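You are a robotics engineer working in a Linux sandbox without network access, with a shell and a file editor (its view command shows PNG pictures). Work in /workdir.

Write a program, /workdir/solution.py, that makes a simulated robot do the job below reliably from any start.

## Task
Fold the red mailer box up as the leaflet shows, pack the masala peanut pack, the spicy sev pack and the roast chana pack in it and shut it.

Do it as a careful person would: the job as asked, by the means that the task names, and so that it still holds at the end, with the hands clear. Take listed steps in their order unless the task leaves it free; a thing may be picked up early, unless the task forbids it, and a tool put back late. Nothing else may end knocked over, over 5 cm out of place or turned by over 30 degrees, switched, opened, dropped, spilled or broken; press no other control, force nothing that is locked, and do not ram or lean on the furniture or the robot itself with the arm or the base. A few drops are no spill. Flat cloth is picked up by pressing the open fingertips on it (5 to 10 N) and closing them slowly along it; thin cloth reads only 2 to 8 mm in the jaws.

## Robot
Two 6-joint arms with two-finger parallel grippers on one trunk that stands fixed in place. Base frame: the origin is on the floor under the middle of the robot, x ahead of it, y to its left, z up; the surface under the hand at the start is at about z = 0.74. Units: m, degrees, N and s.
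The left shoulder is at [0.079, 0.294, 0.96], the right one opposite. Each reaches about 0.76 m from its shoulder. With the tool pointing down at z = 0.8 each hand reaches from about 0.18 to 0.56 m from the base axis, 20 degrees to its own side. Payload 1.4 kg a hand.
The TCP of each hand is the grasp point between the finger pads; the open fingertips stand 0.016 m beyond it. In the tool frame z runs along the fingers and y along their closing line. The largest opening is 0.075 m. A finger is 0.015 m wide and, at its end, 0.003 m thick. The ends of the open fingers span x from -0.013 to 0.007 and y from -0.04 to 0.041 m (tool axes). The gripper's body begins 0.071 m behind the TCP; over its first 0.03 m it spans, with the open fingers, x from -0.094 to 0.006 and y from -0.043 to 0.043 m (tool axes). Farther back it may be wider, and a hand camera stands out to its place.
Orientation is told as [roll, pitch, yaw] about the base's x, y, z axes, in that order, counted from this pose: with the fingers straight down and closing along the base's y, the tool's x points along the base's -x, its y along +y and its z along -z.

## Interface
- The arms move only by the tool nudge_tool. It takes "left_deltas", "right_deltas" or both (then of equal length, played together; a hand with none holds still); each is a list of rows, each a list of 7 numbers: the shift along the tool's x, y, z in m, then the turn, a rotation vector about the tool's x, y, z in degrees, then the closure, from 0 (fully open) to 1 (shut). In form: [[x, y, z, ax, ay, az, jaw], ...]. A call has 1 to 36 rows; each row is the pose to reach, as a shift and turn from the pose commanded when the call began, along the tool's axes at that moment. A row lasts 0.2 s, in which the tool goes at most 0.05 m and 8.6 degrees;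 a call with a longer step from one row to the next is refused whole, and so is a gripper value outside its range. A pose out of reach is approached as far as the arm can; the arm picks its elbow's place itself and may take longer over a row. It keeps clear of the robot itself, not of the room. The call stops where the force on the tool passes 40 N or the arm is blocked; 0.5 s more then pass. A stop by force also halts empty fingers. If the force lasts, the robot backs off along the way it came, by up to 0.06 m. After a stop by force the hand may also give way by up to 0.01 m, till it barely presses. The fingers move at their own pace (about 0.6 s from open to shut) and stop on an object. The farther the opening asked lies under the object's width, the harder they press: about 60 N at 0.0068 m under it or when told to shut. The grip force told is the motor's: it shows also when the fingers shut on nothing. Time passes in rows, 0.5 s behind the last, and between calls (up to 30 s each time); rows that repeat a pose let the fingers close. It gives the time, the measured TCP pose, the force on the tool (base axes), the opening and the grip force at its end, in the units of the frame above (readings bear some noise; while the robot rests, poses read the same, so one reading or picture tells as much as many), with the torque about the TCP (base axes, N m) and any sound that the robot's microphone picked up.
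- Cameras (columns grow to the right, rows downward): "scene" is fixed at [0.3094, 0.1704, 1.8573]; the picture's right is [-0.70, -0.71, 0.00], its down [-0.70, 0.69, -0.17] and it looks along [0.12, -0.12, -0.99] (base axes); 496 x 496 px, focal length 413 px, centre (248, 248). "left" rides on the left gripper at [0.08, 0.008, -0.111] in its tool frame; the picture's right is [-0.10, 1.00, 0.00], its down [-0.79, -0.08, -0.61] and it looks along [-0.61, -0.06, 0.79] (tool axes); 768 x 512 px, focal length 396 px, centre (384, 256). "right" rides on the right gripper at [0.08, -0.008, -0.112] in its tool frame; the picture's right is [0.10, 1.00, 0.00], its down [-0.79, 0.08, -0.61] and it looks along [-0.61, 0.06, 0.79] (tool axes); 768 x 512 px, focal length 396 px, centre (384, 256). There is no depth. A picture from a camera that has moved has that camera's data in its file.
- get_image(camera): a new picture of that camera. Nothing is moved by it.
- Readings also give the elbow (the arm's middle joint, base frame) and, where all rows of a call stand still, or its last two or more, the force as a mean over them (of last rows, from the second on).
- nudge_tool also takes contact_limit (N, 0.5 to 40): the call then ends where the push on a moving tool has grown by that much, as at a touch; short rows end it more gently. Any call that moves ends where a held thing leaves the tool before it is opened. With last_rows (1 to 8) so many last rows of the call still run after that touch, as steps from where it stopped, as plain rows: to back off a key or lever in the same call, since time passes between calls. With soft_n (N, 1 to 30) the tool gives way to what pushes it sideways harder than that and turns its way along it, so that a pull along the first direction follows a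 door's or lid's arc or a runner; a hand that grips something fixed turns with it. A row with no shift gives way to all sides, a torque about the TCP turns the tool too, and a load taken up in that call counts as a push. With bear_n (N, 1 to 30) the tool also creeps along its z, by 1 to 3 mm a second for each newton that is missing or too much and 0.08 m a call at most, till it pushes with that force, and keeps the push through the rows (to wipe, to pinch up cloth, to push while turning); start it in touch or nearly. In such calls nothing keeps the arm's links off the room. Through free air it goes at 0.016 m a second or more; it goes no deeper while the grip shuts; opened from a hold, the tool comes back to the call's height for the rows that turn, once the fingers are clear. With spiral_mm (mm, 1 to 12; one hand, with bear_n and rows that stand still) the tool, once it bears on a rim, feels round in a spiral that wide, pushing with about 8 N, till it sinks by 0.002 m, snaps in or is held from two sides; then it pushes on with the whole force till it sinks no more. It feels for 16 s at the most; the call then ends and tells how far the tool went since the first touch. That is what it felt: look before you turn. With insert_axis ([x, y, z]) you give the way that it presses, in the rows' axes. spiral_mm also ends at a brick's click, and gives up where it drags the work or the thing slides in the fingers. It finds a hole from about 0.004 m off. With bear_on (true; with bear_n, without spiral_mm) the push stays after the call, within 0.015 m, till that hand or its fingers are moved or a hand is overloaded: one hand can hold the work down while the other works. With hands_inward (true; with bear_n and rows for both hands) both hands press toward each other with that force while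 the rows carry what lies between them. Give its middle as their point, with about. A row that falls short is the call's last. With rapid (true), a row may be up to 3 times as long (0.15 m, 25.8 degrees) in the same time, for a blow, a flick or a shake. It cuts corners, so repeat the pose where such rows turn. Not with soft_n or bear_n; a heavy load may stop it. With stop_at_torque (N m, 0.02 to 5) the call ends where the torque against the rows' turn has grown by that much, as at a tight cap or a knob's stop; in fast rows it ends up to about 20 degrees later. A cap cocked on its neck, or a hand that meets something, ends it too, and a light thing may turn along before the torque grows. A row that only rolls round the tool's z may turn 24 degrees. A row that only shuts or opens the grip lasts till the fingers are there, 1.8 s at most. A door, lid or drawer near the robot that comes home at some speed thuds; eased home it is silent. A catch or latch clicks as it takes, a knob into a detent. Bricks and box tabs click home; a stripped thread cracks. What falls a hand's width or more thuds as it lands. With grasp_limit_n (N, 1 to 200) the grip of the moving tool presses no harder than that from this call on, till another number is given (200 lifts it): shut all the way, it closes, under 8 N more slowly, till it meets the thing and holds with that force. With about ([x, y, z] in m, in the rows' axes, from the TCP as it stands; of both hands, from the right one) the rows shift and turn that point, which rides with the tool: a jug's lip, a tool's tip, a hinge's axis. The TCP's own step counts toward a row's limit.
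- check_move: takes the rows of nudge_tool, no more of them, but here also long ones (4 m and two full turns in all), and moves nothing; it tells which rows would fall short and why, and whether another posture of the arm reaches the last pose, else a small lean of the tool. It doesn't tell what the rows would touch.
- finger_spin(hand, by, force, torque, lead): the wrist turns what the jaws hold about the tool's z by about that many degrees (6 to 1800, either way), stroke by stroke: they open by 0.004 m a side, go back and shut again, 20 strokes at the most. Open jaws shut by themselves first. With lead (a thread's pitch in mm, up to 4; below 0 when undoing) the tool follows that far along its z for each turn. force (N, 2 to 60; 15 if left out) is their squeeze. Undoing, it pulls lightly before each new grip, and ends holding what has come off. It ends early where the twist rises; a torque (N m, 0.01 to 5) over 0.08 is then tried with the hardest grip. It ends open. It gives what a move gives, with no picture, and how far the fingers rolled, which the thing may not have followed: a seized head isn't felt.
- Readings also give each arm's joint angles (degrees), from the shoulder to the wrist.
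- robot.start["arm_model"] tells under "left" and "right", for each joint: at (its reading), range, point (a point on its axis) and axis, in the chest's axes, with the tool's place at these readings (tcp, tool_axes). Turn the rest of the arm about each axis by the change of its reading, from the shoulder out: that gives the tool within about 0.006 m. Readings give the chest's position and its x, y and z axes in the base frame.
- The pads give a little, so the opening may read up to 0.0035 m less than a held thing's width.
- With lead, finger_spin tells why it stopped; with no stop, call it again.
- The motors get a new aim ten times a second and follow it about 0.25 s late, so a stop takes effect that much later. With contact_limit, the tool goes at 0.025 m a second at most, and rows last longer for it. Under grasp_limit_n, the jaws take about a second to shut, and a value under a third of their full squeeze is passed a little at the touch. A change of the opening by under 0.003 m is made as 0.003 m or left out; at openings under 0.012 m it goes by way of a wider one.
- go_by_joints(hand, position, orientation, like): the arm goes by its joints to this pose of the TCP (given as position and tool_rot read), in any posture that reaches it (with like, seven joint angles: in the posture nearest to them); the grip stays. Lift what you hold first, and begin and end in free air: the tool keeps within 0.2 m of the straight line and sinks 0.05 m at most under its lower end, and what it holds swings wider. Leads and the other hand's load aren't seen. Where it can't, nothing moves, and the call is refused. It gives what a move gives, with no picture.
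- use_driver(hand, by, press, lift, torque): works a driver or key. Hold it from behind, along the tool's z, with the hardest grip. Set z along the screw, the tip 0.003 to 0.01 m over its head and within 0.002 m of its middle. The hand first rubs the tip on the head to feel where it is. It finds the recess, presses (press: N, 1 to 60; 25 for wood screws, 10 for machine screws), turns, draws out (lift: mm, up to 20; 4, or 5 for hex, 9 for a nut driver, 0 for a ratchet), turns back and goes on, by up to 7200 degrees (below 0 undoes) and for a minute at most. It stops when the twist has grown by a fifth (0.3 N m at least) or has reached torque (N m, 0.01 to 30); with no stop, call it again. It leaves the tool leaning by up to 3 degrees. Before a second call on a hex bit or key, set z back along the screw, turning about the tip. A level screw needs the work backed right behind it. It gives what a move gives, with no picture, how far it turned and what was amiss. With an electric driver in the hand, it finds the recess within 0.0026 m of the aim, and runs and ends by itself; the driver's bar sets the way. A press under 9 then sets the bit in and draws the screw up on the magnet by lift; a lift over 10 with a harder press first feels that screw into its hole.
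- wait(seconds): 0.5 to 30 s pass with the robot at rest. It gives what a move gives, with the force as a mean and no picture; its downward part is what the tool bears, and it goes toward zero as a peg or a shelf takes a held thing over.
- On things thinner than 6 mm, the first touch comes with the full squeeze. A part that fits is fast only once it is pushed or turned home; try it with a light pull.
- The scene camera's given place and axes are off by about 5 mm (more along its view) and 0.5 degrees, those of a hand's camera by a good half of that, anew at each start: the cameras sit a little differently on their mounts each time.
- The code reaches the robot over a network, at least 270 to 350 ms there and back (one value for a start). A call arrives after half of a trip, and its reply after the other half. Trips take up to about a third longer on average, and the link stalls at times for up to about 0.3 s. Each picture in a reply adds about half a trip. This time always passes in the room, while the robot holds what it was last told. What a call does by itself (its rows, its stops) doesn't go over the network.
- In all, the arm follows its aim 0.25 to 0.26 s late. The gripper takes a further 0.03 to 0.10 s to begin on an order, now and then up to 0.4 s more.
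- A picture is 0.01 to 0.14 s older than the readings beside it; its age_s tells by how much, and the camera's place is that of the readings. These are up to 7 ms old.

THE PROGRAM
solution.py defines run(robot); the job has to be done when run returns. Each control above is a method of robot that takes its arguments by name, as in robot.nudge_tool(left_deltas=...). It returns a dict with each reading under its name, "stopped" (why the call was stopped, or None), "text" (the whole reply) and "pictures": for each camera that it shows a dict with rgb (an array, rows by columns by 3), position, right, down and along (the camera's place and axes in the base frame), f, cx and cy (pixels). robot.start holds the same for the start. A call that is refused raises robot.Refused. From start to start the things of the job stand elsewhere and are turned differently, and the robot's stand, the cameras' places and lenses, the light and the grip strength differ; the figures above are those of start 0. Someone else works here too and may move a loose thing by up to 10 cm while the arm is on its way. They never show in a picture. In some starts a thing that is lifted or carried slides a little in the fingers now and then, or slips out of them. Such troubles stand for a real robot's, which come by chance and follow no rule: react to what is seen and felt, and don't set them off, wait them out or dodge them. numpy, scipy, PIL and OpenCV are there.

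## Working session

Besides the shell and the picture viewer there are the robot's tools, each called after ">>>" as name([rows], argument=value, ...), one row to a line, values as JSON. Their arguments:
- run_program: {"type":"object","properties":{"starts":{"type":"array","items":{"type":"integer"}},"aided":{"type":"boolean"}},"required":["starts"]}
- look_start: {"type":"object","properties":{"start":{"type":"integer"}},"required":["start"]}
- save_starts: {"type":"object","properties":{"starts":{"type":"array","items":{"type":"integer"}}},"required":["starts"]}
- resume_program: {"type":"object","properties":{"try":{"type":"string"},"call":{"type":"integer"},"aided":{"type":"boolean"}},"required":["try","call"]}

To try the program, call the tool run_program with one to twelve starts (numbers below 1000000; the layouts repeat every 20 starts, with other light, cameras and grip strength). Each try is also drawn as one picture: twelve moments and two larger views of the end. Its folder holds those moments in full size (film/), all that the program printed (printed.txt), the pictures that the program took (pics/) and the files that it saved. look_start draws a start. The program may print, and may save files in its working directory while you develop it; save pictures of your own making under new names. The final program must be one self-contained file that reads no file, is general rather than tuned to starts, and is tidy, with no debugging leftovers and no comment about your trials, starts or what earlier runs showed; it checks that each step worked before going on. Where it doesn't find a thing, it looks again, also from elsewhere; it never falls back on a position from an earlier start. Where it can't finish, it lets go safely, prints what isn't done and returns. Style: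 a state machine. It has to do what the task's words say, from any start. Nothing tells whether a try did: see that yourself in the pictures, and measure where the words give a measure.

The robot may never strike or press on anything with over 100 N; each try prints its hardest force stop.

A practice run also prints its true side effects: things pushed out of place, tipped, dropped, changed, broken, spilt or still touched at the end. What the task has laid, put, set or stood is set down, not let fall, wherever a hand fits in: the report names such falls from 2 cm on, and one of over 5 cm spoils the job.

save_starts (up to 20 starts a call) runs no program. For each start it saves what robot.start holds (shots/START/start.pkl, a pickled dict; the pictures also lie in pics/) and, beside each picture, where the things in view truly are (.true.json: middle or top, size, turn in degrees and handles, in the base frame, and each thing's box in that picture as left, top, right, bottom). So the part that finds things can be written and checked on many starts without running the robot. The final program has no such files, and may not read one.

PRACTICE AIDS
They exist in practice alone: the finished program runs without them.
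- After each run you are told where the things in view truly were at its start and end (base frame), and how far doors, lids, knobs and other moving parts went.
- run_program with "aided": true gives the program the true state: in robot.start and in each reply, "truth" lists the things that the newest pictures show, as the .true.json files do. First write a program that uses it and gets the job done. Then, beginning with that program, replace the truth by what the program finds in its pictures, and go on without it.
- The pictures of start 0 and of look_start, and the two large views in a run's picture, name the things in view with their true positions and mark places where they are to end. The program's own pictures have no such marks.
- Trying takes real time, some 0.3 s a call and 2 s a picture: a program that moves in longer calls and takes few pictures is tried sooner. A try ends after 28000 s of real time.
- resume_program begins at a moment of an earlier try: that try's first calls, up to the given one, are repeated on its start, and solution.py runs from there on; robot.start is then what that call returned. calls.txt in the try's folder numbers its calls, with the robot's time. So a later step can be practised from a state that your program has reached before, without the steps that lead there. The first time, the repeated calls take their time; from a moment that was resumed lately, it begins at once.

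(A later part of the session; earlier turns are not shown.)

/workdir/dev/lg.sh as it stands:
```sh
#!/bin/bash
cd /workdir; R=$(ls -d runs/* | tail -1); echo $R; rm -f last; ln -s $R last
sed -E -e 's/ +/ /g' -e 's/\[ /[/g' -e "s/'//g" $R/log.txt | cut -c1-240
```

```bash
cd /workdir; dev/lg.sh | grep -v -e down -e release -e shove
```

```text
runs/032_start0
settle left [0. 0.3 -0.2] 26.2
settle right [0. 0. 0.1] 27.2
t34 touch l at[-89.1 30.4 4.6] e[-1.1 0.4 7.2] F[-0.2 -0.5 -4.6] w75.0
t36 level l at[-88.1 32.6 1.1] e[1.1 2.2 -3.5] F[0.1 0.2 -24.4] w74.8
 turn [-0.3 -1.4 -0.3]
t37 level l at[-88. 33.2 0.4] e[0.1 0.6 -0.7] F[0. 0. -25.7] w74.7
 turn [-0.4 -1.8 -0.3]
t38 share l at[-65. 32. 0.7] e[-1.2 1.5 -0.5] F[0.2 -0. -25.8] w74.8
 turn [-0.3 -1.6 -0.4]
 SEE a {} ([0.403, 0.116, 0.741], 75.0, 0)
t45 shut l at[-64.5 31.6 0.8] e[-0.8 1. -0.4] F[0.1 0. -25.8] w73.5
10.7
 SEE b {} ([0.403, 0.116, 0.741], 75.0, 0)
t47 turn l at[-51.3 28.9 1.6] e[-0.1 -1.2 0.4] F[-0.1 -0.1 -24.4] w73.4
 SEE g4 {front: 3.8} ([0.403, 0.116, 0.741], 75.0, 0)
t48 turn l at[-51. 28.1 2.1] e[0.2 -2. 0.9] F[-0.1 -0. -24.5] w73.2
 SEE g8 {front: 8.1} ([0.403, 0.116, 0.741], 75.0, 0)
t50 turn l at[-50.2 28.5 2.1] e[1.1 -1.6 0.9] F[-0.2 -0. -24.5] w72.9
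 SEE g12 {front: 12.4} ([0.403, 0.116, 0.741], 75.0, 0)
t52 turn l at[-44.9 28.7 0. ] e[6.4 -1.4 -1.2] F[-0.7 0.3 -23.6] w54.5
 SEE g16 {} ([0.403, 0.115, 0.741], 75.0, 0)
t54 turn l at[-33.9 28.7 -4.3] e[17.3 -1.4 -5.5] F[-1.7 0.8 -22.3] w22.2
 SEE g20 {} ([0.402, 0.112, 0.741], 75.0, 0)
t56 turn l at[-28.9 30.1 -9.7] e[22.3 -0. -10.9] F[-1.9 1.1 -20.7] w0.0
 SEE g25 {} ([0.4, 0.109, 0.742], 75.0, 0)
t57 turn l at[-29.1 29.8 -12.6] e[22.2 -0.3 -13.8] F[-1.7 1.2 -19.9] w0.0
 SEE g30 {} ([0.4, 0.109, 0.741], 75.0, 0)
t59 turn l at[-29.9 30.4 -15.8] e[21.3 0.3 -17. ] F[-1.2 1.3 -18.7] w0.0
 SEE g35 {} ([0.4, 0.109, 0.741], 75.0, 0)
t61 turn l at[-31. 30.2 -18.3] e[20.3 0.1 -19.5] F[-0.7 1.2 -17.6] w0.0
 SEE g40 {} ([0.4, 0.109, 0.741], 75.0, 0)
t63 open l at[-58.8 31.8 0.7] e[-7.5 1.7 -0.5] F[2.3 0.3 -21.7] w73.2
 SEE h {} ([0.4, 0.109, 0.741], 75.0, 0)
 SEE i {} ([0.4, 0.109, 0.742], 75.0, 0)
```

```bash
cd /workdir; ls; ls dev runs
```

```text
dev
last
pics
runs
shots
solution.py
start0
dev:
base.py
beg.py
box.py
crop.py
dbg.py
dry.py
e1.py
e10.py
e12.py
e13.py
e14.py
e15.py
e16.py
e17.py
e2.py
e3.py
e4.py
e5.py
e6.py
e7.py
e8.py
e9.py
geo.py
kin.py
lg.sh
lib.py
mk.sh
mont.py
ov.py
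steps.py
vis.py

runs:
002_start0
003_start0
004_start0
005_start0
006_start0
007_start0
008_start0
009_start0
010_start0
011_start0
012_start0
013_start0
014_start0
015_start0
016_start0
017_start0
018_start0
019_start0
020_start0
021_start0
022_start0
023_start0
024_start0
025_start0
026_start0
027_start0
028_start0
029_start0
030_start0
031_start0
032_start0
```

```bash
cd /workdir; cat dev/lib.py dev/box.py dev/dbg.py
```

```text
import numpy as np
from scipy.spatial.transform import Rotation

# Lengths are in mm and angles in degrees throughout; only the calls to the robot use metres.
HANDS=('left','right')
SIDE={'left':1,'right':-1}
TABLE=740.0
EX,EY,EZ=np.eye(3)
PAD=37.5                                                   # half the largest opening
TIP=np.array([0,0,16.0])
DOWN=np.diag([-1.0,1,-1])
JOINT_LOW=np.array([-148,-88,2,-88,2,-118.0])
JOINT_HIGH=np.array([173,118,175,88,178,118.0])
JOINT_STIFFNESS=np.array([80,80,80,10,10,10.0])*1000      # N mm per radian

def vec(*a): return np.array(a,float)
def sind(a): return np.sin(np.radians(a))
def cosd(a): return np.cos(np.radians(a))
def unit(v): return v/np.linalg.norm(v)
def turn(v):
    """Rotation matrix of a rotation vector in degrees."""
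    t=np.linalg.norm(v)
    if t<1e-9: return np.eye(3)
    K=np.array([[0,-v[2],v[1]],[v[2],0,-v[0]],[-v[1],v[0],0]])/t
    return np.eye(3)+sind(t)*K+(1-cosd(t))*K@K
def rot(axis,angle): return turn(unit(np.asarray(axis,float))*angle)
def turn_of(R): return Rotation.from_matrix(R).as_rotvec(degrees=True)
def tool(az,el,roll=0):
    """Fingers towards azimuth az, el below level; at roll 0 they close level and the camera is behind."""
    return rot(EZ,az)@rot(EY,el-90)@DOWN@rot(EZ,roll)

def forward(hand,q):
    """TCP, tool axes, and a point and the axis of each joint."""
    s=SIDE[hand]; u=vec(cosd(q[0]),-s*sind(q[0]),0); n=np.cross(EZ,u)
    d=lambda a:sind(a)*u+cosd(a)*EZ
    foot=vec(60,300*s,960); shoulder=foot+20*u; elbow=shoulder+264*d(q[1])
    a=q[1]+q[2]; bend=elbow+245*d(a)+60*d(a-90)
    wrist=bend+74*d(a+q[3]); up=d(a+q[3]-90)
    z=rot(s*up,q[4]-90)@d(a+q[3]); x=rot(-s*z,q[5])@-up
    return (wrist+166*z+44*x,np.c_[x,np.cross(z,x),z],
            np.array([foot,shoulder,elbow,bend,wrist,wrist]),np.array([-s*EZ,n,n,n,s*up,-s*z]))

def inverse(hand,p,R):
    """Joint angles for a pose of the TCP, or None when it is too far."""
    s=SIDE[hand]; z=R[:,2]; W=p+R@vec(-44,0,-166)-vec(60,300*s,960)
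    az=np.arctan2(W[1],W[0]); u=vec(np.cos(az),np.sin(az),0)
    pitch=np.arctan2(-z[2],z@u)
    r=W@u-20-74*np.cos(pitch); h=W[2]+74*np.sin(pitch)
    upper,fore,D=264,np.hypot(245,60),np.hypot(r,h)
    if not 30<D<upper+fore: return None
    a1=np.arctan2(h,r)+np.arccos((upper**2+D*D-fore**2)/(2*upper*D))
    a2=np.arctan2(h-upper*np.sin(a1),r-upper*np.cos(a1))-np.arctan2(60,245)
    x0=-(np.sin(pitch)*u+np.cos(pitch)*EZ)
    return np.degrees([-s*az,np.pi/2-a1,a1-a2,pitch+a2,np.pi/2+s*np.arcsin(np.clip(z@np.cross(EZ,u),-1,1)),
                       -s*np.arctan2(np.cross(x0,R[:,0])@z,x0@R[:,0])])

def margin(hand,p,R):
    """Degrees left to the nearest joint limit."""
    q=inverse(hand,p,R)
    return -99.0 if q is None else float(np.minimum(q-JOINT_LOW,JOINT_HIGH-q).min())

class Aim:
    """Where a point of the tool is to be, how the tool is turned, and what it pushes with."""
    def __init__(self,point,R,at=TIP,push=(0,0,0),jaw=None,st=None,step=None):
        self.point,self.R,self.at,self.push,self.jaw,self.step=vec(*point),R,vec(*at),vec(*push),jaw,step
        self.st=st
    @property
    def tcp(self): return self.point-self.R@self.at
    def but(self,**change):
        new=Aim(self.point,self.R,self.at,self.push,self.jaw,self.st)
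        for name,value in change.items(): setattr(new,name,vec(*value) if name in('point','at','push') else value)
        return new

class Trouble(Exception):
    """A step did not go as planned."""

class Arms:
    def __init__(self,robot):
        self.robot=robot; self.reading=robot.start
        self.sent={h:self.pose(h) for h in HANDS}
        self.jaw={h:float(np.clip(1-self.width(h)/75,0,1)) for h in HANDS}
        self.aim={h:Aim(self.sent[h][0],self.sent[h][1],(0,0,0)) for h in HANDS}
    def pose(self,hand):
        R=Rotation.from_euler('xyz',self.reading[hand+'_tool_rot'],degrees=True).as_matrix()@DOWN
        return vec(*self.reading[hand+'_position'])*1000,R
    def width(self,hand): return self.reading[hand+'_grip_width']*1000
    def where(self,hand,at=None):
        p,R=self.pose(hand); return p+R@(self.aim[hand].at if at is None else at)
    def command(self,hand,aim):
        """The pose to ask for, so that the soft joints give way to the aim under its push."""
        p,R=aim.tcp,aim.R
        q=inverse(hand,p,R)
        if q is None or not aim.push.any(): return p,R
        _,_,points,axes=forward(hand,q)
        torque=np.cross(axes,aim.point-points)@aim.push
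        p1,R1,_,_=forward(hand,q+np.degrees(torque/JOINT_STIFFNESS))
        return p1,R1
    def force(self,hand):
        """What the aimed point pushes with, from how far the joints give way."""
        q,qc=inverse(hand,*self.pose(hand)),inverse(hand,*self.sent[hand])
        if q is None or qc is None: return np.zeros(3)
        _,_,points,axes=forward(hand,q); trust=vec(.25,.15,.15,1,1,1)
        J=np.cross(axes,self.where(hand)-points)
        return np.linalg.lstsq(J*trust[:,None],JOINT_STIFFNESS*np.radians(qc-q)*trust,rcond=None)[0]
    def move(self,hand,*aims,**how): return self.play({hand:aims},**how)
    def play(self,paths,step=40,bend=8,rest=0,tag='',**options):
        """Take the hands through their aims, side by side, in rows of at most step mm and bend degrees."""
        rows={}
        for hand,aims in paths.items():
            rows[hand]=[]; (p0,R0),j0=self.sent[hand],self.jaw[hand]
            for aim in aims:
                p,R=self.command(hand,aim); jaw=j0 if aim.jaw is None else aim.jaw; v=turn_of(R0.T@R)
                n=max(1,int(np.ceil(np.linalg.norm(p-p0)/(aim.step or step))),int(np.ceil(np.linalg.norm(v)/bend)))
                rows[hand]+=[(p0+(p-p0)*k/n,R0@turn(v*k/n),j0+(jaw-j0)*k/n) for k in range(1,n+1)]
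                p0,R0,j0=p,R,jaw
            self.aim[hand]=aims[-1]
        count=max(map(len,rows.values()))+rest
        for hand in rows: rows[hand]+=rows[hand][-1:]*(count-len(rows[hand]))
        for first in range(0,count,36):
            call=dict(options)
            for hand in rows:
                p0,R0=self.sent[hand]
                call[hand+'_deltas']=[[*map(float,R0.T@(p-p0)/1000),*map(float,turn_of(R0.T@R)),float(jaw)] for p,R,jaw in rows[hand][first:first+36]]
            self.reading=reply=self.robot.nudge_tool(**call)
            short=[key for key in reply if 'reach' in key]
            for hand in rows:
                p,R,self.jaw[hand]=rows[hand][min(first+36,count)-1]
                self.sent[hand]=self.pose(hand) if reply['stopped'] or any(key.startswith(hand) for key in short) else (p,R)
            show(self,rows,tag)
            if reply['stopped'] or short: raise Trouble(reply['stopped'] or '; '.join(f'{k}: {reply[k]}' for k in short))
        return reply
    def settle(self,hand):
        """Command the pose that the hand has, so that all later shifts count from a known pose."""
        p,R=self.pose(hand)
        angles=Rotation.from_matrix(R@DOWN).as_euler('xyz',degrees=True)
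        self.reading=self.robot.go_by_joints(hand=hand,position=[*map(float,p/1000)],orientation=[*map(float,angles)])
        self.sent[hand]=(p,R)
    def swing(self,**goals):
        """Free moves along straight lines in the joints."""
        paths={}
        for hand,aims in goals.items():
            q0=inverse(hand,*self.sent[hand]); paths[hand]=[]
            for aim in aims:
                q=inverse(hand,aim.tcp,aim.R)
                if q is None: raise Trouble(f'the {hand} hand cannot reach {aim.point.round()}')
                p0,R0=forward(hand,q0)[:2]
                n=int(np.ceil(max(np.linalg.norm(aim.tcp-p0)/38,np.linalg.norm(turn_of(R0.T@aim.R))/7.4,np.abs(q-q0).max()/10,1)))
                paths[hand]+=[Aim(*forward(hand,q0+(q-q0)*k/n)[:2],at=(0,0,0),jaw=aim.jaw) for k in range(1,n)]+[aim]
                q0=q
        return self.play(paths,step=49,bend=8.5,tag='swing')
# ---------------------------------------------------------------- the box (mm; X to the lid, Y to the left)
CARD=2.7
def _both(half): return half+[(x,-y) for x,y in half[::-1]]
def _panels():
    notch=[(-121.6+10*np.sin(t),10*np.cos(t)) for t in np.linspace(0,1.3,4)]
    corner=[(264+25*np.sin(t),52+25*np.cos(t)) for t in np.linspace(0,np.pi/2,5)]
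    P={'base':(None,None,_both([(-56.4,93.2),(56.4,93.2)])),
       'front':('base',(0,-56.4),_both([(-56.4,89.8),(-121.6,89.8)]+notch)),
       'back':('base',(0,56.4),_both([(56.4,89.8),(121.7,89.8)])),
       'lid':('back',(0,121.7),_both([(121.7,81.6),(230.7,81.6)])),
       'tuck':('lid',(0,230.7),_both([(230.7,77)]+corner))}
    ear=[(60,89.8),(60,139),(63,142),(104,142),(117.3,118),(119.5,89.8)]
    wing=[(123,81.6),(127,100),(136,114),(150,126),(170,137),(203,137),(222,81.6)]
    for s,n in ((1,'L'),(-1,'R')):
        m=lambda poly,k=1:[(k*x,s*y) for x,y in poly]
        P['fear'+n]=('front',(1,s*89.8),m(ear,-1))
        P['bear'+n]=('back',(1,s*89.8),m(ear))
        P['wing'+n]=('lid',(1,s*81.6),m(wing))
        P['outer'+n]=('base',(1,s*93.2),m([(-58.2,93.2),(-58.2,158.3),(58.2,158.3),(58.2,93.2)]))
        P['top'+n]=('outer'+n,(1,s*158.3),m([(-54,158.3),(-54,165.3),(54,165.3),(54,158.3)]))
        P['inner'+n]=('top'+n,(1,s*165.3),m([(-54,165.3),(-51,228.3),(51,228.3),(54,165.3)]))
    return P
PANELS=_panels()
def fold(angles):
    """For each panel the turn and shift that take its flat coordinates to the box frame."""
    T={'base':(np.eye(3),np.zeros(3))}
    for name,(parent,hinge,_) in PANELS.items():
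        if parent:
            out=np.eye(3)[hinge[0]]*np.sign(hinge[1]); at=out*abs(hinge[1])+[0,0,CARD/2]
            R=rot(np.cross(out,[0,0,1]),angles.get(name,0)); Rp,tp=T[parent]
            T[name]=(Rp@R,tp+Rp@(at-R@at))
    return T
def spot(angles,name,x,y,z=0):
    R,t=fold(angles)[name]; return R@vec(x,y,z)+t
class Box:
    """Where the box stands and how far each crease is folded."""
    def __init__(self,x,y,yaw):
        self.angles={}; self.place(x,y,yaw)
    def place(self,x,y,yaw): self.origin,self.yaw,self.R=vec(x,y,TABLE),yaw,rot(EZ,yaw)
    def world(self,p): return self.origin+self.R@vec(*p)
    def local(self,p): return self.R.T@(p-self.origin)
    def aim(self,point,R,at=TIP,push=(0,0,0),jaw=None,st=None,step=None):
        return Aim(self.world(point),self.R@R,at,self.R@vec(*push),jaw,st,step)
np.set_printoptions(precision=1,suppress=True,linewidth=200)
A=np.array
_LOG=open('log.txt','w')
def log(*a): print(*a,file=_LOG); _LOG.flush()
CTX={}
def show(s,hs,tag):
    r=s.reading; b=CTX.get('box')
    for h in hs:
        if tag=='swing': continue
        w=s.where(h); e=w-s.aim[h].point; F=s.force(h)
        if b: w=b.local(w); e=b.R.T@e; F=b.R.T@F
        log(f"t{r['time']:.0f} {tag} {h[0]} at{w} e{e} F{F} w{s.width(h):.1f}")
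    ex={k:v for k,v in r.items() if not any(k==h+'_'+x for h in HANDS for x in ('position','tool_rot','wrist_force','wrist_torque','grip_width','grip_force','joint angles','elbow')) and k not in('text','time','truth','pictures','chest position','chest axes') and 'allow a turn' not in k and 'mean force' not in k and v}
    if ex: log('   ',ex)
TN={'front wall':'front','back wall':'back','lid':'lid','tuck flap':'tuck'}
for _s,_n in(('left','L'),('right','R')):
    for _a,_b in(('front ear','fear'),('back ear','bear'),('outer wall','outer'),('wall top','top'),('inner wall','inner'),('lid wing','wing')): TN[f'{_s} {_a}']=_b+_n
def peek(arms,box,cam='scene',name=None,keep=True):
    import pickle
    r=arms.robot.get_image(camera=cam); T=r.get('truth') or []
    if name: pickle.dump({'pic':r['pictures'][cam],'truth':T,'read':{k:v for k,v in arms.reading.items() if k not in('pictures','arm_model')}},open(f'{name}_{cam}.pkl','wb'))
    ang={TN[t['name'][15:]]:t['now'] for t in T if 'now' in t}
    b=[t for t in T if t['name']=='red mailer box']
    if keep:
        box.angles.update(ang)
        if b: box.place(b[0]['centre'][0]*1000,b[0]['centre'][1]*1000,(b[0]['yaw']+270)%360-180 if abs(((b[0]['yaw']+90-box.yaw)+180)%360-180)<90 else (b[0]['yaw']+90)%360-180)
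    if T: log('  SEE',name or '',{k:v for k,v in ang.items() if abs(v)>0.5},(b[0]['centre'],b[0]['yaw']+90,b[0]['tilt']) if b else '')
    return ang
```

```bash
cd /workdir; cat dev/steps.py dev/beg.py dev/e17.py dev/mk.sh dev/lg.sh; cat dev/dry.py
```

```text
def ease(hand,aim):
    q=inverse(hand,aim.tcp,aim.R)
    return -99 if q is None else min(margin(hand,aim.tcp,aim.R),q[2]-25)
def bearing(hand,point): return np.degrees(np.arctan2(point[1]-300*SIDE[hand],point[0]-60))
def natural(hand,points,steepest=85):
    """The steepest easy way to point at all these places."""
    az=bearing(hand,np.mean(points,0))
    for el in range(steepest,34,-5):
        R=tool(az,el)
        if min(ease(hand,Aim(p+(0,0,z),R)) for p in points for z in(0,40))>14: return R
    raise Trouble(f'the {hand} hand cannot reach')
def home(hand): return Aim((310,SIDE[hand]*(360 if hand=='left' else 200),910),tool(0 if hand=='left' else 30,80),jaw=1)
def press(arms,spots,force):
    """Set the shut fingertips down and lean on them."""
    arms.swing(**{h:[a.but(point=a.point+(0,0,45),jaw=1)] for h,a in spots.items()})
    arms.play({h:[a.but(point=a.point+(0,0,12)),a.but(point=a.point-(0,0,4),push=(0,0,-1),step=4)] for h,a in spots.items()},step=15,tag='down')
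    arms.play({h:[a.but(point=arms.where(h),push=(0,0,-force))] for h,a in spots.items()},step=12,tag='press')
def release(arms,hands,by=45):
    paths={}
    for h in hands:
        aim=arms.aim[h].but(point=arms.where(h),push=(0,0,0))
        paths[h]=[aim,aim.but(point=aim.point+(0,0,12)),aim.but(point=aim.point+(0,0,by))]
    arms.play(paths,step=20,tag='release')
def shove(arms,box,x,y,yaw,grips,force=12):
    """Slide and turn the card under two pressing fingertips."""
    start=vec(*box.origin[:2],box.yaw); goal=vec(x,y,yaw)
    poses=[Box(*(start+(goal-start)*k)) for k in np.linspace(0,1,9)]
    tracks={h:np.array([b.world((*g,CARD)) for b in poses]) for h,g in grips.items()}
    R={h:natural(h,tracks[h]) for h in grips}
    press(arms,{h:Aim(tracks[h][0],R[h]) for h in grips},force)
    paths={}
    for h,track in tracks.items():
        level=vec(0,0,arms.aim[h].point[2]-track[0][2]); way=np.gradient(track,axis=0)
        paths[h]=[Aim(p+level,R[h],push=force*(0.5*unit(v)-EZ),st={'pose':(*b.origin[:2],b.yaw)}) for p,v,b in zip(track,way,poses)]
    count=max(len(p) for p in paths.values())
    arms.play(paths,step=60,tag='shove')
    release(arms,list(grips))
    box.place(x,y,yaw)
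def hold(arms,box,hand,point,R,force=26):
    press(arms,{hand:box.aim((*point,CARD),R)},force)
def brace(arms,box,hand,against):
    aim=arms.aim[hand]; return aim.but(push=box.R@vec(*against)+aim.push[2]*EZ)
def seat(arms,box,hand,edge,inward,R,at,N,jaw=1):
    """Set the fingertip on the table before an edge and slide it against the edge."""
    out=edge-13*inward
    arms.swing(**{hand:[box.aim(out+(0,0,40),R,at,jaw=jaw)]})
    arms.move(hand,box.aim(out+(0,0,12),R,at),box.aim(out-(0,0,4),R,at,(0,0,-1),step=4),step=15,rest=1,tag='touch')
    met=box.local(arms.where(hand)); level=met[2]
    for k in range(3):
        last=met
        arms.move(hand,box.aim((*met[:2],min(level,met[2])),R,at,N*inward-2*EZ),step=7,tag='seat')
        met=box.local(arms.where(hand))
        if k and (met-last)@inward<2: return met
        if (met-edge)@inward>16: break
    raise Trouble('the finger missed the edge')
def begin(robot,pose=None):
    arms=Arms(robot); box=Box(*(pose or (424,196,-11.7))); CTX['box']=box
    b=[t for t in robot.start.get('truth',[]) if t['name']=='red mailer box']
    if b and robot.start.get('mock') and not pose: box.place(b[0]['centre'][0]*1000,b[0]['centre'][1]*1000,b[0]['yaw']+90)
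    if pose and not robot.start.get('mock'):
        for h in HANDS:
            before=arms.pose(h)[0]; arms.settle(h); log('settle',h,arms.pose(h)[0]-before,arms.reading['time'])
    return arms,box
def run(robot):
    arms,box=begin(robot,(403,116,75)); h='left'
    arms.swing(right=[home('right').but(point=(300,-150,900))])
    R=tool(-96,82); s=np.sign(R[:,1]@EX); thumb=vec(4,s*PAD,16); mid=vec(4,0,16); Y=30
    spot_=vec(-88,Y,1.4)
    arms.swing(left=[box.aim(spot_+(0,0,45),R,mid,jaw=0)])
    arms.move(h,box.aim(spot_+(0,0,14),R,mid),box.aim(spot_-(0,0,4),R,mid,(0,0,-1),step=4),step=15,tag='touch')
    for k in range(2):
        p,Rm=arms.pose(h)
        arms.move(h,Aim(p+Rm@mid,Rm,mid,(0,0,-26)),step=10,tag='level'); log('   turn',turn_of(box.R.T@arms.pose(h)[1]@R.T))
    p,Rm=arms.pose(h); share=vec(4,s*PAD*0.65,16)
    arms.move(h,Aim(p+Rm@share,Rm,share,(0,0,-26)),step=10,tag='share'); log('   turn',turn_of(box.R.T@arms.pose(h)[1]@R.T))
    peek(arms,box,h,'a',keep=False)
    arms.move(h,arms.aim[h].but(jaw=1),grasp_limit_n=10,tag='shut'); log(arms.reading['left_grip_force'])
    peek(arms,box,h,'b',keep=False)
    if robot.start.get('mock'): arms.jaw[h]=0.03
    thumb=vec(4,s*(arms.width(h)/2+1 if not robot.start.get('mock') else 37),16); p,Rm=arms.pose(h); foot=p+Rm@thumb
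    for a in (4,8,12,16,20,25,30,35,40):
        arms.move(h,Aim(foot,rot(box.R@EY,a)@Rm,thumb,(0,0,-24),st={'front':a}),step=8,bend=3,tag='turn')
        ang=peek(arms,box,h,f'g{a}',keep=False)
    arms.move(h,arms.aim[h].but(jaw=0),tag='open'); peek(arms,box,h,'h',keep=False)
    release(arms,[h]); peek(arms,box,h,'i',keep=False)
#!/bin/bash
# usage: mk.sh files... -> solution.py (lib, box, dbg, files)
cd /workdir; cat dev/lib.py dev/box.py dev/dbg.py "$@" > solution.py
#!/bin/bash
cd /workdir; R=$(ls -d runs/* | tail -1); echo $R; rm -f last; ln -s $R last
sed -E -e 's/ +/ /g' -e 's/\[ /[/g' -e "s/'//g" $R/log.txt | cut -c1-240
"""mock run: joint margins and clearances of the aims. usage: dry.py [start] [tags to draw]"""
import pickle,sys,os,json,glob,numpy as np,cv2
os.makedirs('/tmp/dry',exist_ok=True); os.chdir('/tmp/dry'); sys.path[:0]=['/workdir','/workdir/dev']; sys.dont_write_bytecode=True
import solution as S, geo as G
from scipy.spatial.transform import Rotation as Rot
start=int(sys.argv[1]) if len(sys.argv)>1 else 0; draw=sys.argv[2].split(',') if len(sys.argv)>2 else []
LIM=float(os.environ.get('LIM',8)); ims=[]
T={}
for f in glob.glob(f'/workdir/shots/{start}/pics/*.true.json'):
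    d=json.load(open(f)); d=d if isinstance(d,list) else d.get('things',d)
    for t in d: T[t['name']]=t
class R:
    def __init__(s):
        s.start=pickle.load(open(f'/workdir/shots/{start}/start.pkl','rb')); s.start['truth']=list(T.values()); s.start['mock']=1
        s.st={'left_grip_force':0,**{k:v for k,v in s.start.items() if k not in('arm_model','pictures')}}
    def go_by_joints(s,**k): return dict(s.st)
    def wait(s,**k): return dict(s.st)
    def get_image(s,camera): return {'pictures':s.start['pictures'],'truth':[]}
def play(self,paths,step=40,bend=8,rest=0,tag='',**o):
    box=S.CTX['box']; self.reading=dict(self.reading); worst={}; mm=(99,); gap=(999,); ch=999
    seq={}
    for h,aims in paths.items():
        seq[h]=[]; a0=self.aim[h]; j0=self.jaw[h]
        for a in aims:
            j=j0 if a.jaw is None else a.jaw; v=S.turn_of(a0.R.T@a.R); n=1 if a.st or tag=='swing' else int(max(1,np.linalg.norm(a.tcp-a0.tcp)/15,np.linalg.norm(v)/10))
            seq[h]+=[(a0.tcp+(a.tcp-a0.tcp)*k/n,a0.R@S.turn(v*k/n),j0+(j-j0)*k/n,a) for k in range(1,n+1)]; a0,j0=a,j
    for i in range(max(map(len,seq.values()))):
        for h in paths:
            p,Rr,j,a=seq[h][min(i,len(seq[h])-1)]; self.jaw[h]=j; self.aim[h]=a; self.sent[h]=(p,Rr)
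            self.reading[h+'_position']=list(p/1000); self.reading[h+'_tool_rot']=list(Rot.from_matrix(Rr@S.DOWN).as_euler('xyz',degrees=True)); self.reading[h+'_grip_width']=max(0.075*(1-j),0.002)
            m=min(S.margin(h,p,Rr),S.margin(h,*self.command(h,a)) if np.allclose(p,a.tcp) else 99)
            if m<mm[0]: mm=(round(m),h[0],S.inverse(h,p,Rr))
            if a.st:
                st=dict(a.st)
                if 'pose' in st: box.place(*st.pop('pose'))
                box.angles.update(st)
        pts={h:G.armpts(h,*self.sent[h],self.jaw[h]) for h in S.HANDS}
        gap=min(gap,G.armgap(pts['left'],pts['right']))
        if any(self.aim[h].push.any() for h in S.HANDS):
            cmd={h:G.armpts(h,*self.command(h,self.aim[h]),self.jaw[h]) if np.allclose(self.sent[h][0],self.aim[h].tcp) else pts[h] for h in S.HANDS}
            gap=min(gap,G.armgap(cmd['left'],cmd['right'])+('cc',))
        for h in S.HANDS:
            if h in paths: ch=min(ch,G.chest(pts[h]))
            for d,part,panel in G.clear(pts[h],box.origin,box.yaw,box.angles,LIM):
                if part[0]=='f' and int(part[1:])<=16 or (part=='tip' and panel=='table'): continue
                k=(h[0],'f' if part[0]=='f' else part,panel)
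                if d<worst.get(k,(99,))[0]: worst[k]=(d,part)
    out=' '.join(f'{k[0]}.{v[1]}-{k[2]}:{v[0]:.0f}' for k,v in sorted(worst.items(),key=lambda x:x[1][0])[:6])
    if mm[0]<6: out+=f' MARGIN{mm}'
    if gap[0]<30: out+=f' GAP{gap}'
    if ch<15: out+=f' CHEST{ch}'
    if out: print(start,tag,out)
    if tag in draw:
        for az,el in ((box.yaw+270,15),(box.yaw+180,15),(180,89)): ims.append(G.preview(box.origin,box.yaw,box.angles,[pts['left'],pts['right']],az,el,label=tag))
    return self.reading
S.Arms.play=play
S.run(R())
if ims:
    while len(ims)%3: ims.append(ims[0]*0)
    cv2.imwrite('/tmp/m.png',np.vstack([np.hstack(ims[i:i+3]) for i in range(0,len(ims),3)]))
```

```bash
cd /workdir; dev/lg.sh; ls last/ last/film last/pics | head -80; cat dev/mont.py; cat dev/geo.py
```

```text
runs/032_start0
settle left [0. 0.3 -0.2] 26.2
settle right [0. 0. 0.1] 27.2
t34 touch l at[-89.1 30.4 4.6] e[-1.1 0.4 7.2] F[-0.2 -0.5 -4.6] w75.0
t36 level l at[-88.1 32.6 1.1] e[1.1 2.2 -3.5] F[0.1 0.2 -24.4] w74.8
 turn [-0.3 -1.4 -0.3]
t37 level l at[-88. 33.2 0.4] e[0.1 0.6 -0.7] F[0. 0. -25.7] w74.7
 turn [-0.4 -1.8 -0.3]
t38 share l at[-65. 32. 0.7] e[-1.2 1.5 -0.5] F[0.2 -0. -25.8] w74.8
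 turn [-0.3 -1.6 -0.4]
 SEE a {} ([0.403, 0.116, 0.741], 75.0, 0)
t45 shut l at[-64.5 31.6 0.8] e[-0.8 1. -0.4] F[0.1 0. -25.8] w73.5
10.7
 SEE b {} ([0.403, 0.116, 0.741], 75.0, 0)
t47 turn l at[-51.3 28.9 1.6] e[-0.1 -1.2 0.4] F[-0.1 -0.1 -24.4] w73.4
 SEE g4 {front: 3.8} ([0.403, 0.116, 0.741], 75.0, 0)
t48 turn l at[-51. 28.1 2.1] e[0.2 -2. 0.9] F[-0.1 -0. -24.5] w73.2
 SEE g8 {front: 8.1} ([0.403, 0.116, 0.741], 75.0, 0)
t50 turn l at[-50.2 28.5 2.1] e[1.1 -1.6 0.9] F[-0.2 -0. -24.5] w72.9
 SEE g12 {front: 12.4} ([0.403, 0.116, 0.741], 75.0, 0)
t52 turn l at[-44.9 28.7 0. ] e[6.4 -1.4 -1.2] F[-0.7 0.3 -23.6] w54.5
 SEE g16 {} ([0.403, 0.115, 0.741], 75.0, 0)
t54 turn l at[-33.9 28.7 -4.3] e[17.3 -1.4 -5.5] F[-1.7 0.8 -22.3] w22.2
 SEE g20 {} ([0.402, 0.112, 0.741], 75.0, 0)
t56 turn l at[-28.9 30.1 -9.7] e[22.3 -0. -10.9] F[-1.9 1.1 -20.7] w0.0
 SEE g25 {} ([0.4, 0.109, 0.742], 75.0, 0)
t57 turn l at[-29.1 29.8 -12.6] e[22.2 -0.3 -13.8] F[-1.7 1.2 -19.9] w0.0
 SEE g30 {} ([0.4, 0.109, 0.741], 75.0, 0)
t59 turn l at[-29.9 30.4 -15.8] e[21.3 0.3 -17. ] F[-1.2 1.3 -18.7] w0.0
 SEE g35 {} ([0.4, 0.109, 0.741], 75.0, 0)
t61 turn l at[-31. 30.2 -18.3] e[20.3 0.1 -19.5] F[-0.7 1.2 -17.6] w0.0
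 SEE g40 {} ([0.4, 0.109, 0.741], 75.0, 0)
t63 open l at[-58.8 31.8 0.7] e[-7.5 1.7 -0.5] F[2.3 0.3 -21.7] w73.2
 SEE h {} ([0.4, 0.109, 0.741], 75.0, 0)
t66 release l at[-59.3 33.2 44.4] e[-0.6 1.4 -1.4] F[0.3 -0.1 -0.4] w74.5
 SEE i {} ([0.4, 0.109, 0.742], 75.0, 0)
last/:
a_left.pkl
b_left.pkl
calls.txt
film
film.png
g12_left.pkl
g16_left.pkl
g20_left.pkl
g25_left.pkl
g30_left.pkl
g35_left.pkl
g40_left.pkl
g4_left.pkl
g8_left.pkl
h_left.pkl
i_left.pkl
log.txt
pics
printed.txt
solution.py

last/film:
00_25s.png
01_31s.png
02_31s.png
03_37s.png
04_45s.png
05_45s.png
06_52s.png
07_52s.png
08_57s.png
09_63s.png
10_63s.png
11_67s.png

last/pics:
017_left.json
017_left.png
028_left.json
028_left.png
031_left.json
031_left.png
033_left.json
033_left.png
035_left.json
035_left.png
037_left.json
037_left.png
040_left.json
040_left.png
042_left.json
042_left.png
044_left.json
044_left.png
047_left.json
047_left.png
049_left.json
049_left.png
051_left.json
051_left.png
054_left.json
054_left.png
056_left.json
056_left.png
import sys,pickle,glob,os,numpy as np,cv2
# usage: mont.py out cols scale files...
out,cols,sc=sys.argv[1],int(sys.argv[2]),float(sys.argv[3])
ims=[]
for f in sys.argv[4:]:
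    if f.endswith('.pkl'): im=pickle.load(open(f,'rb'))['pic']['rgb'][:,:,::-1]
    else: im=cv2.imread(f)
    if im.shape[1]==768: im=im[::-1,::-1]
    im=cv2.resize(np.ascontiguousarray(im),None,fx=sc,fy=sc,interpolation=cv2.INTER_AREA if sc<1 else cv2.INTER_CUBIC)
    cv2.putText(im,os.path.basename(f)[:-4],(4,14),0,0.5,(0,255,255),1)
    ims.append(im)
h=max(i.shape[0] for i in ims); w=max(i.shape[1] for i in ims)
rows=(len(ims)+cols-1)//cols
W=np.zeros((rows*h,cols*w,3),np.uint8)
for k,im in enumerate(ims): W[k//cols*h:k//cols*h+im.shape[0],k%cols*w:k%cols*w+im.shape[1]]=im
cv2.imwrite(out,W)
"""offline clearance model and preview"""
import sys,pickle,numpy as np,cv2
sys.path.insert(0,'/workdir/dev')
exec(open('/workdir/dev/lib.py').read()); exec(open('/workdir/dev/box.py').read()); A=np.array
def boxpts(x,y,z,s=10):
    g=np.meshgrid(*[np.linspace(a,b,max(2,int(abs(b-a)/s)+1)) for a,b in(x,y,z)],indexing='ij'); P=np.stack(g,-1).reshape(-1,3)
    return P[np.isin(P[:,0],x)|np.isin(P[:,1],y)|np.isin(P[:,2],z)]
def cyl(a,b,r,s=12):
    a=A(a,float);b=A(b,float);d=b-a;L=np.linalg.norm(d);d/=L;u=np.cross(d,[.3,.5,.8]);u/=np.linalg.norm(u);v=np.cross(d,u)
    return A([a+d*l+r*(u*np.cos(t)+v*np.sin(t)) for l in np.linspace(0,L,max(2,int(L/s)+1)) for t in np.linspace(0,2*np.pi,max(5,int(6.3*r/s)),endpoint=False)])
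def _finger():
    P=[]
    for z in np.linspace(16,-58,20):
        lo=np.interp(-z,[-16,58],[-5,-94]); t=np.interp(-z,[-16,45,58],[2.5,24,24])
        for x in np.linspace(lo,6,max(3,int((6-lo)/4))): P+=[(x,0,z),(x,t,z)]
        for y in np.linspace(0,t,max(2,int(t/4)))[1:-1]: P+=[(lo,y,z),(6,y,z)]
    return A(P)
FING=_finger()
BODY=np.vstack([boxpts((-94,6),(-43,43),(-85,-58),7),cyl((-44,0,-85),(-44,0,-195),29),boxpts((-94,-70),(-15,15),(-105,-85))])
def hand(h,jaw):
    w=37.5*(1-jaw); cy=8 if h=='left' else -8
    cam=np.vstack([boxpts((68,100),(cy-15,cy+15),(-132,-103),7),cyl((-15,0,-120),(80,cy,-120),6)])
    return {'tip':np.vstack([FING*[1,s,1]+[0,s*w,0] for s in(1,-1)]),'body':BODY,'cam':cam}
def armpts(h,p,R,jaw):
    """world mm"""
    out={k:p+v@R.T for k,v in hand(h,jaw).items()}
    q=inverse(h,p,R)
    if q is not None:
        _,_,P,AX=forward(h,q); n=AX[1]; up=AX[4]*SIDE[h]; W=P[4]
        out['wrist']=np.vstack([cyl(W+up*30,W+up*85,29),cyl(P[3]-n*35,P[3]+n*35,33),cyl(P[3],W+up*55,22)])
        out['arm']=np.vstack([cyl(P[2],P[3],38,18),cyl(P[1],P[2],38,18)])
    return out
def pdist(P,poly):
    poly=A(poly,float); a=poly; b=np.roll(poly,-1,0); d=b-a
    t=np.clip(((P[:,None]-a)*d).sum(-1)/np.maximum((d*d).sum(-1),1e-9),0,1); D=np.linalg.norm(P[:,None]-a-t[...,None]*d,axis=-1).min(1)
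    c=((a[:,1]>P[:,1:2])!=(b[:,1]>P[:,1:2]))&(P[:,:1]<a[:,0]+(P[:,1:2]-a[:,1])*d[:,0]/np.where(d[:,1]==0,1e-9,d[:,1]))
    return np.where(c.sum(1)%2==1,0,D)
def clear(pts,O,th,ang,lim=12):
    """list of (distance, part, panel) below lim; tip parts are split into end and finger"""
    B=rot([0,0,1],th); T=fold(ang); res=[]
    for k,P in pts.items():
        Q=(P-A(O))@B
        if Q[:,2].min()<lim: res.append((round(Q[:,2].min(),1),k,'table'))
        for n,(R,t) in T.items():
            L=(Q-t)@R; m=np.abs(L[:,2]-1.35)<lim+2
            if not m.any(): continue
            d=np.hypot(pdist(L[m,:2],PANELS[n][2]),np.maximum(np.abs(L[m,2]-1.35)-1.35,0))
            if d.min()<lim:
                kk=k
                if k=='tip': kk='f%d'%(16-np.tile(FING[:,2],2)[m][d<d.min()+1].min())
                res.append((round(d.min(),1),kk,n))
    return sorted(res)
def armgap(a,b):
    from scipy.spatial import cKDTree
    best=(999,)
    for k,P in a.items():
        t=cKDTree(P)
        for l,Q in b.items(): best=min(best,(round(t.query(Q)[0].min()),k,l))
    return best
def chest(pts):
    P=np.vstack(list(v for k,v in pts.items() if k!='arm'))
    return round(np.hypot(np.maximum(P[:,0]-165,0),np.maximum(np.abs(P[:,2]-900)-20,0)).min())
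def preview(O,th,ang,arms,az=200,el=30,S=400,sc=0.75,label=''):
    B=rot([0,0,1],th); v=A([np.cos(np.radians(az))*np.cos(np.radians(el)),np.sin(np.radians(az))*np.cos(np.radians(el)),np.sin(np.radians(el))])
    r=np.cross([0,0,1],v); r/=np.linalg.norm(r); u=np.cross(v,r); c=A(O)+[0,0,90]
    pr=lambda P:np.c_[S/2+sc*(P-c)@r,S/2-sc*(P-c)@u]
    im=np.full((S,S,3),(170,185,150),np.uint8); items=[]
    for n,(R,t) in fold(ang).items():
        P=(np.c_[A(PANELS[n][2]),np.full(len(PANELS[n][2]),1.35)]@R.T+t)@B.T+A(O)
        nn=B@R[:,2]; g=0.55+0.45*abs(nn@A([.3,.4,.86])); items.append((P.mean(0)@v-(500 if P[:,2].max()<750 else 0),P,(50*g,50*g,220*g)))
    for i,pts in enumerate(arms):
        for k,P in pts.items():
            for p in P: items.append((p@v,p,{'tip':(0,0,0),'cam':(0,160,220)}.get(k,(200,80,0) if i else (90,90,90))))
    for _,P,col in sorted(items,key=lambda x:x[0]):
        if P.ndim==1: cv2.circle(im,tuple(int(x) for x in pr(P[None])[0]),1,col,-1)
        else:
            uv=pr(P).astype(np.int32); cv2.fillPoly(im,[uv],col); cv2.polylines(im,[uv],True,(20,20,90),1)
    cv2.putText(im,label,(3,12),0,0.4,(0,0,0),1); return im
def layouts():
    import json,glob
    L=[]
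    for s in range(20):
        for f in glob.glob(f'/workdir/shots/{s}/pics/*.true.json'):
            d=json.load(open(f)); d=d if isinstance(d,list) else d.get('things',d)
            b=[t for t in d if t['name']=='red mailer box']
            if b: L.append((b[0]['centre'][0]*1000,b[0]['centre'][1]*1000,b[0]['yaw']+90)); break
    return L
def ease(h,a):
    q=inverse(h,a.tcp,a.R)
    return -99 if q is None else min(margin(h,a.tcp,a.R),q[2]-20)
def gpts(h,a,jaw=1): return {k:v for k,v in armpts(h,a.tcp,a.R,jaw if a.jaw is None else a.jaw).items()}
def merge(L): return {k:np.vstack([p[k] for p in L if k in p]) for k in('tip','body','cam')}
```

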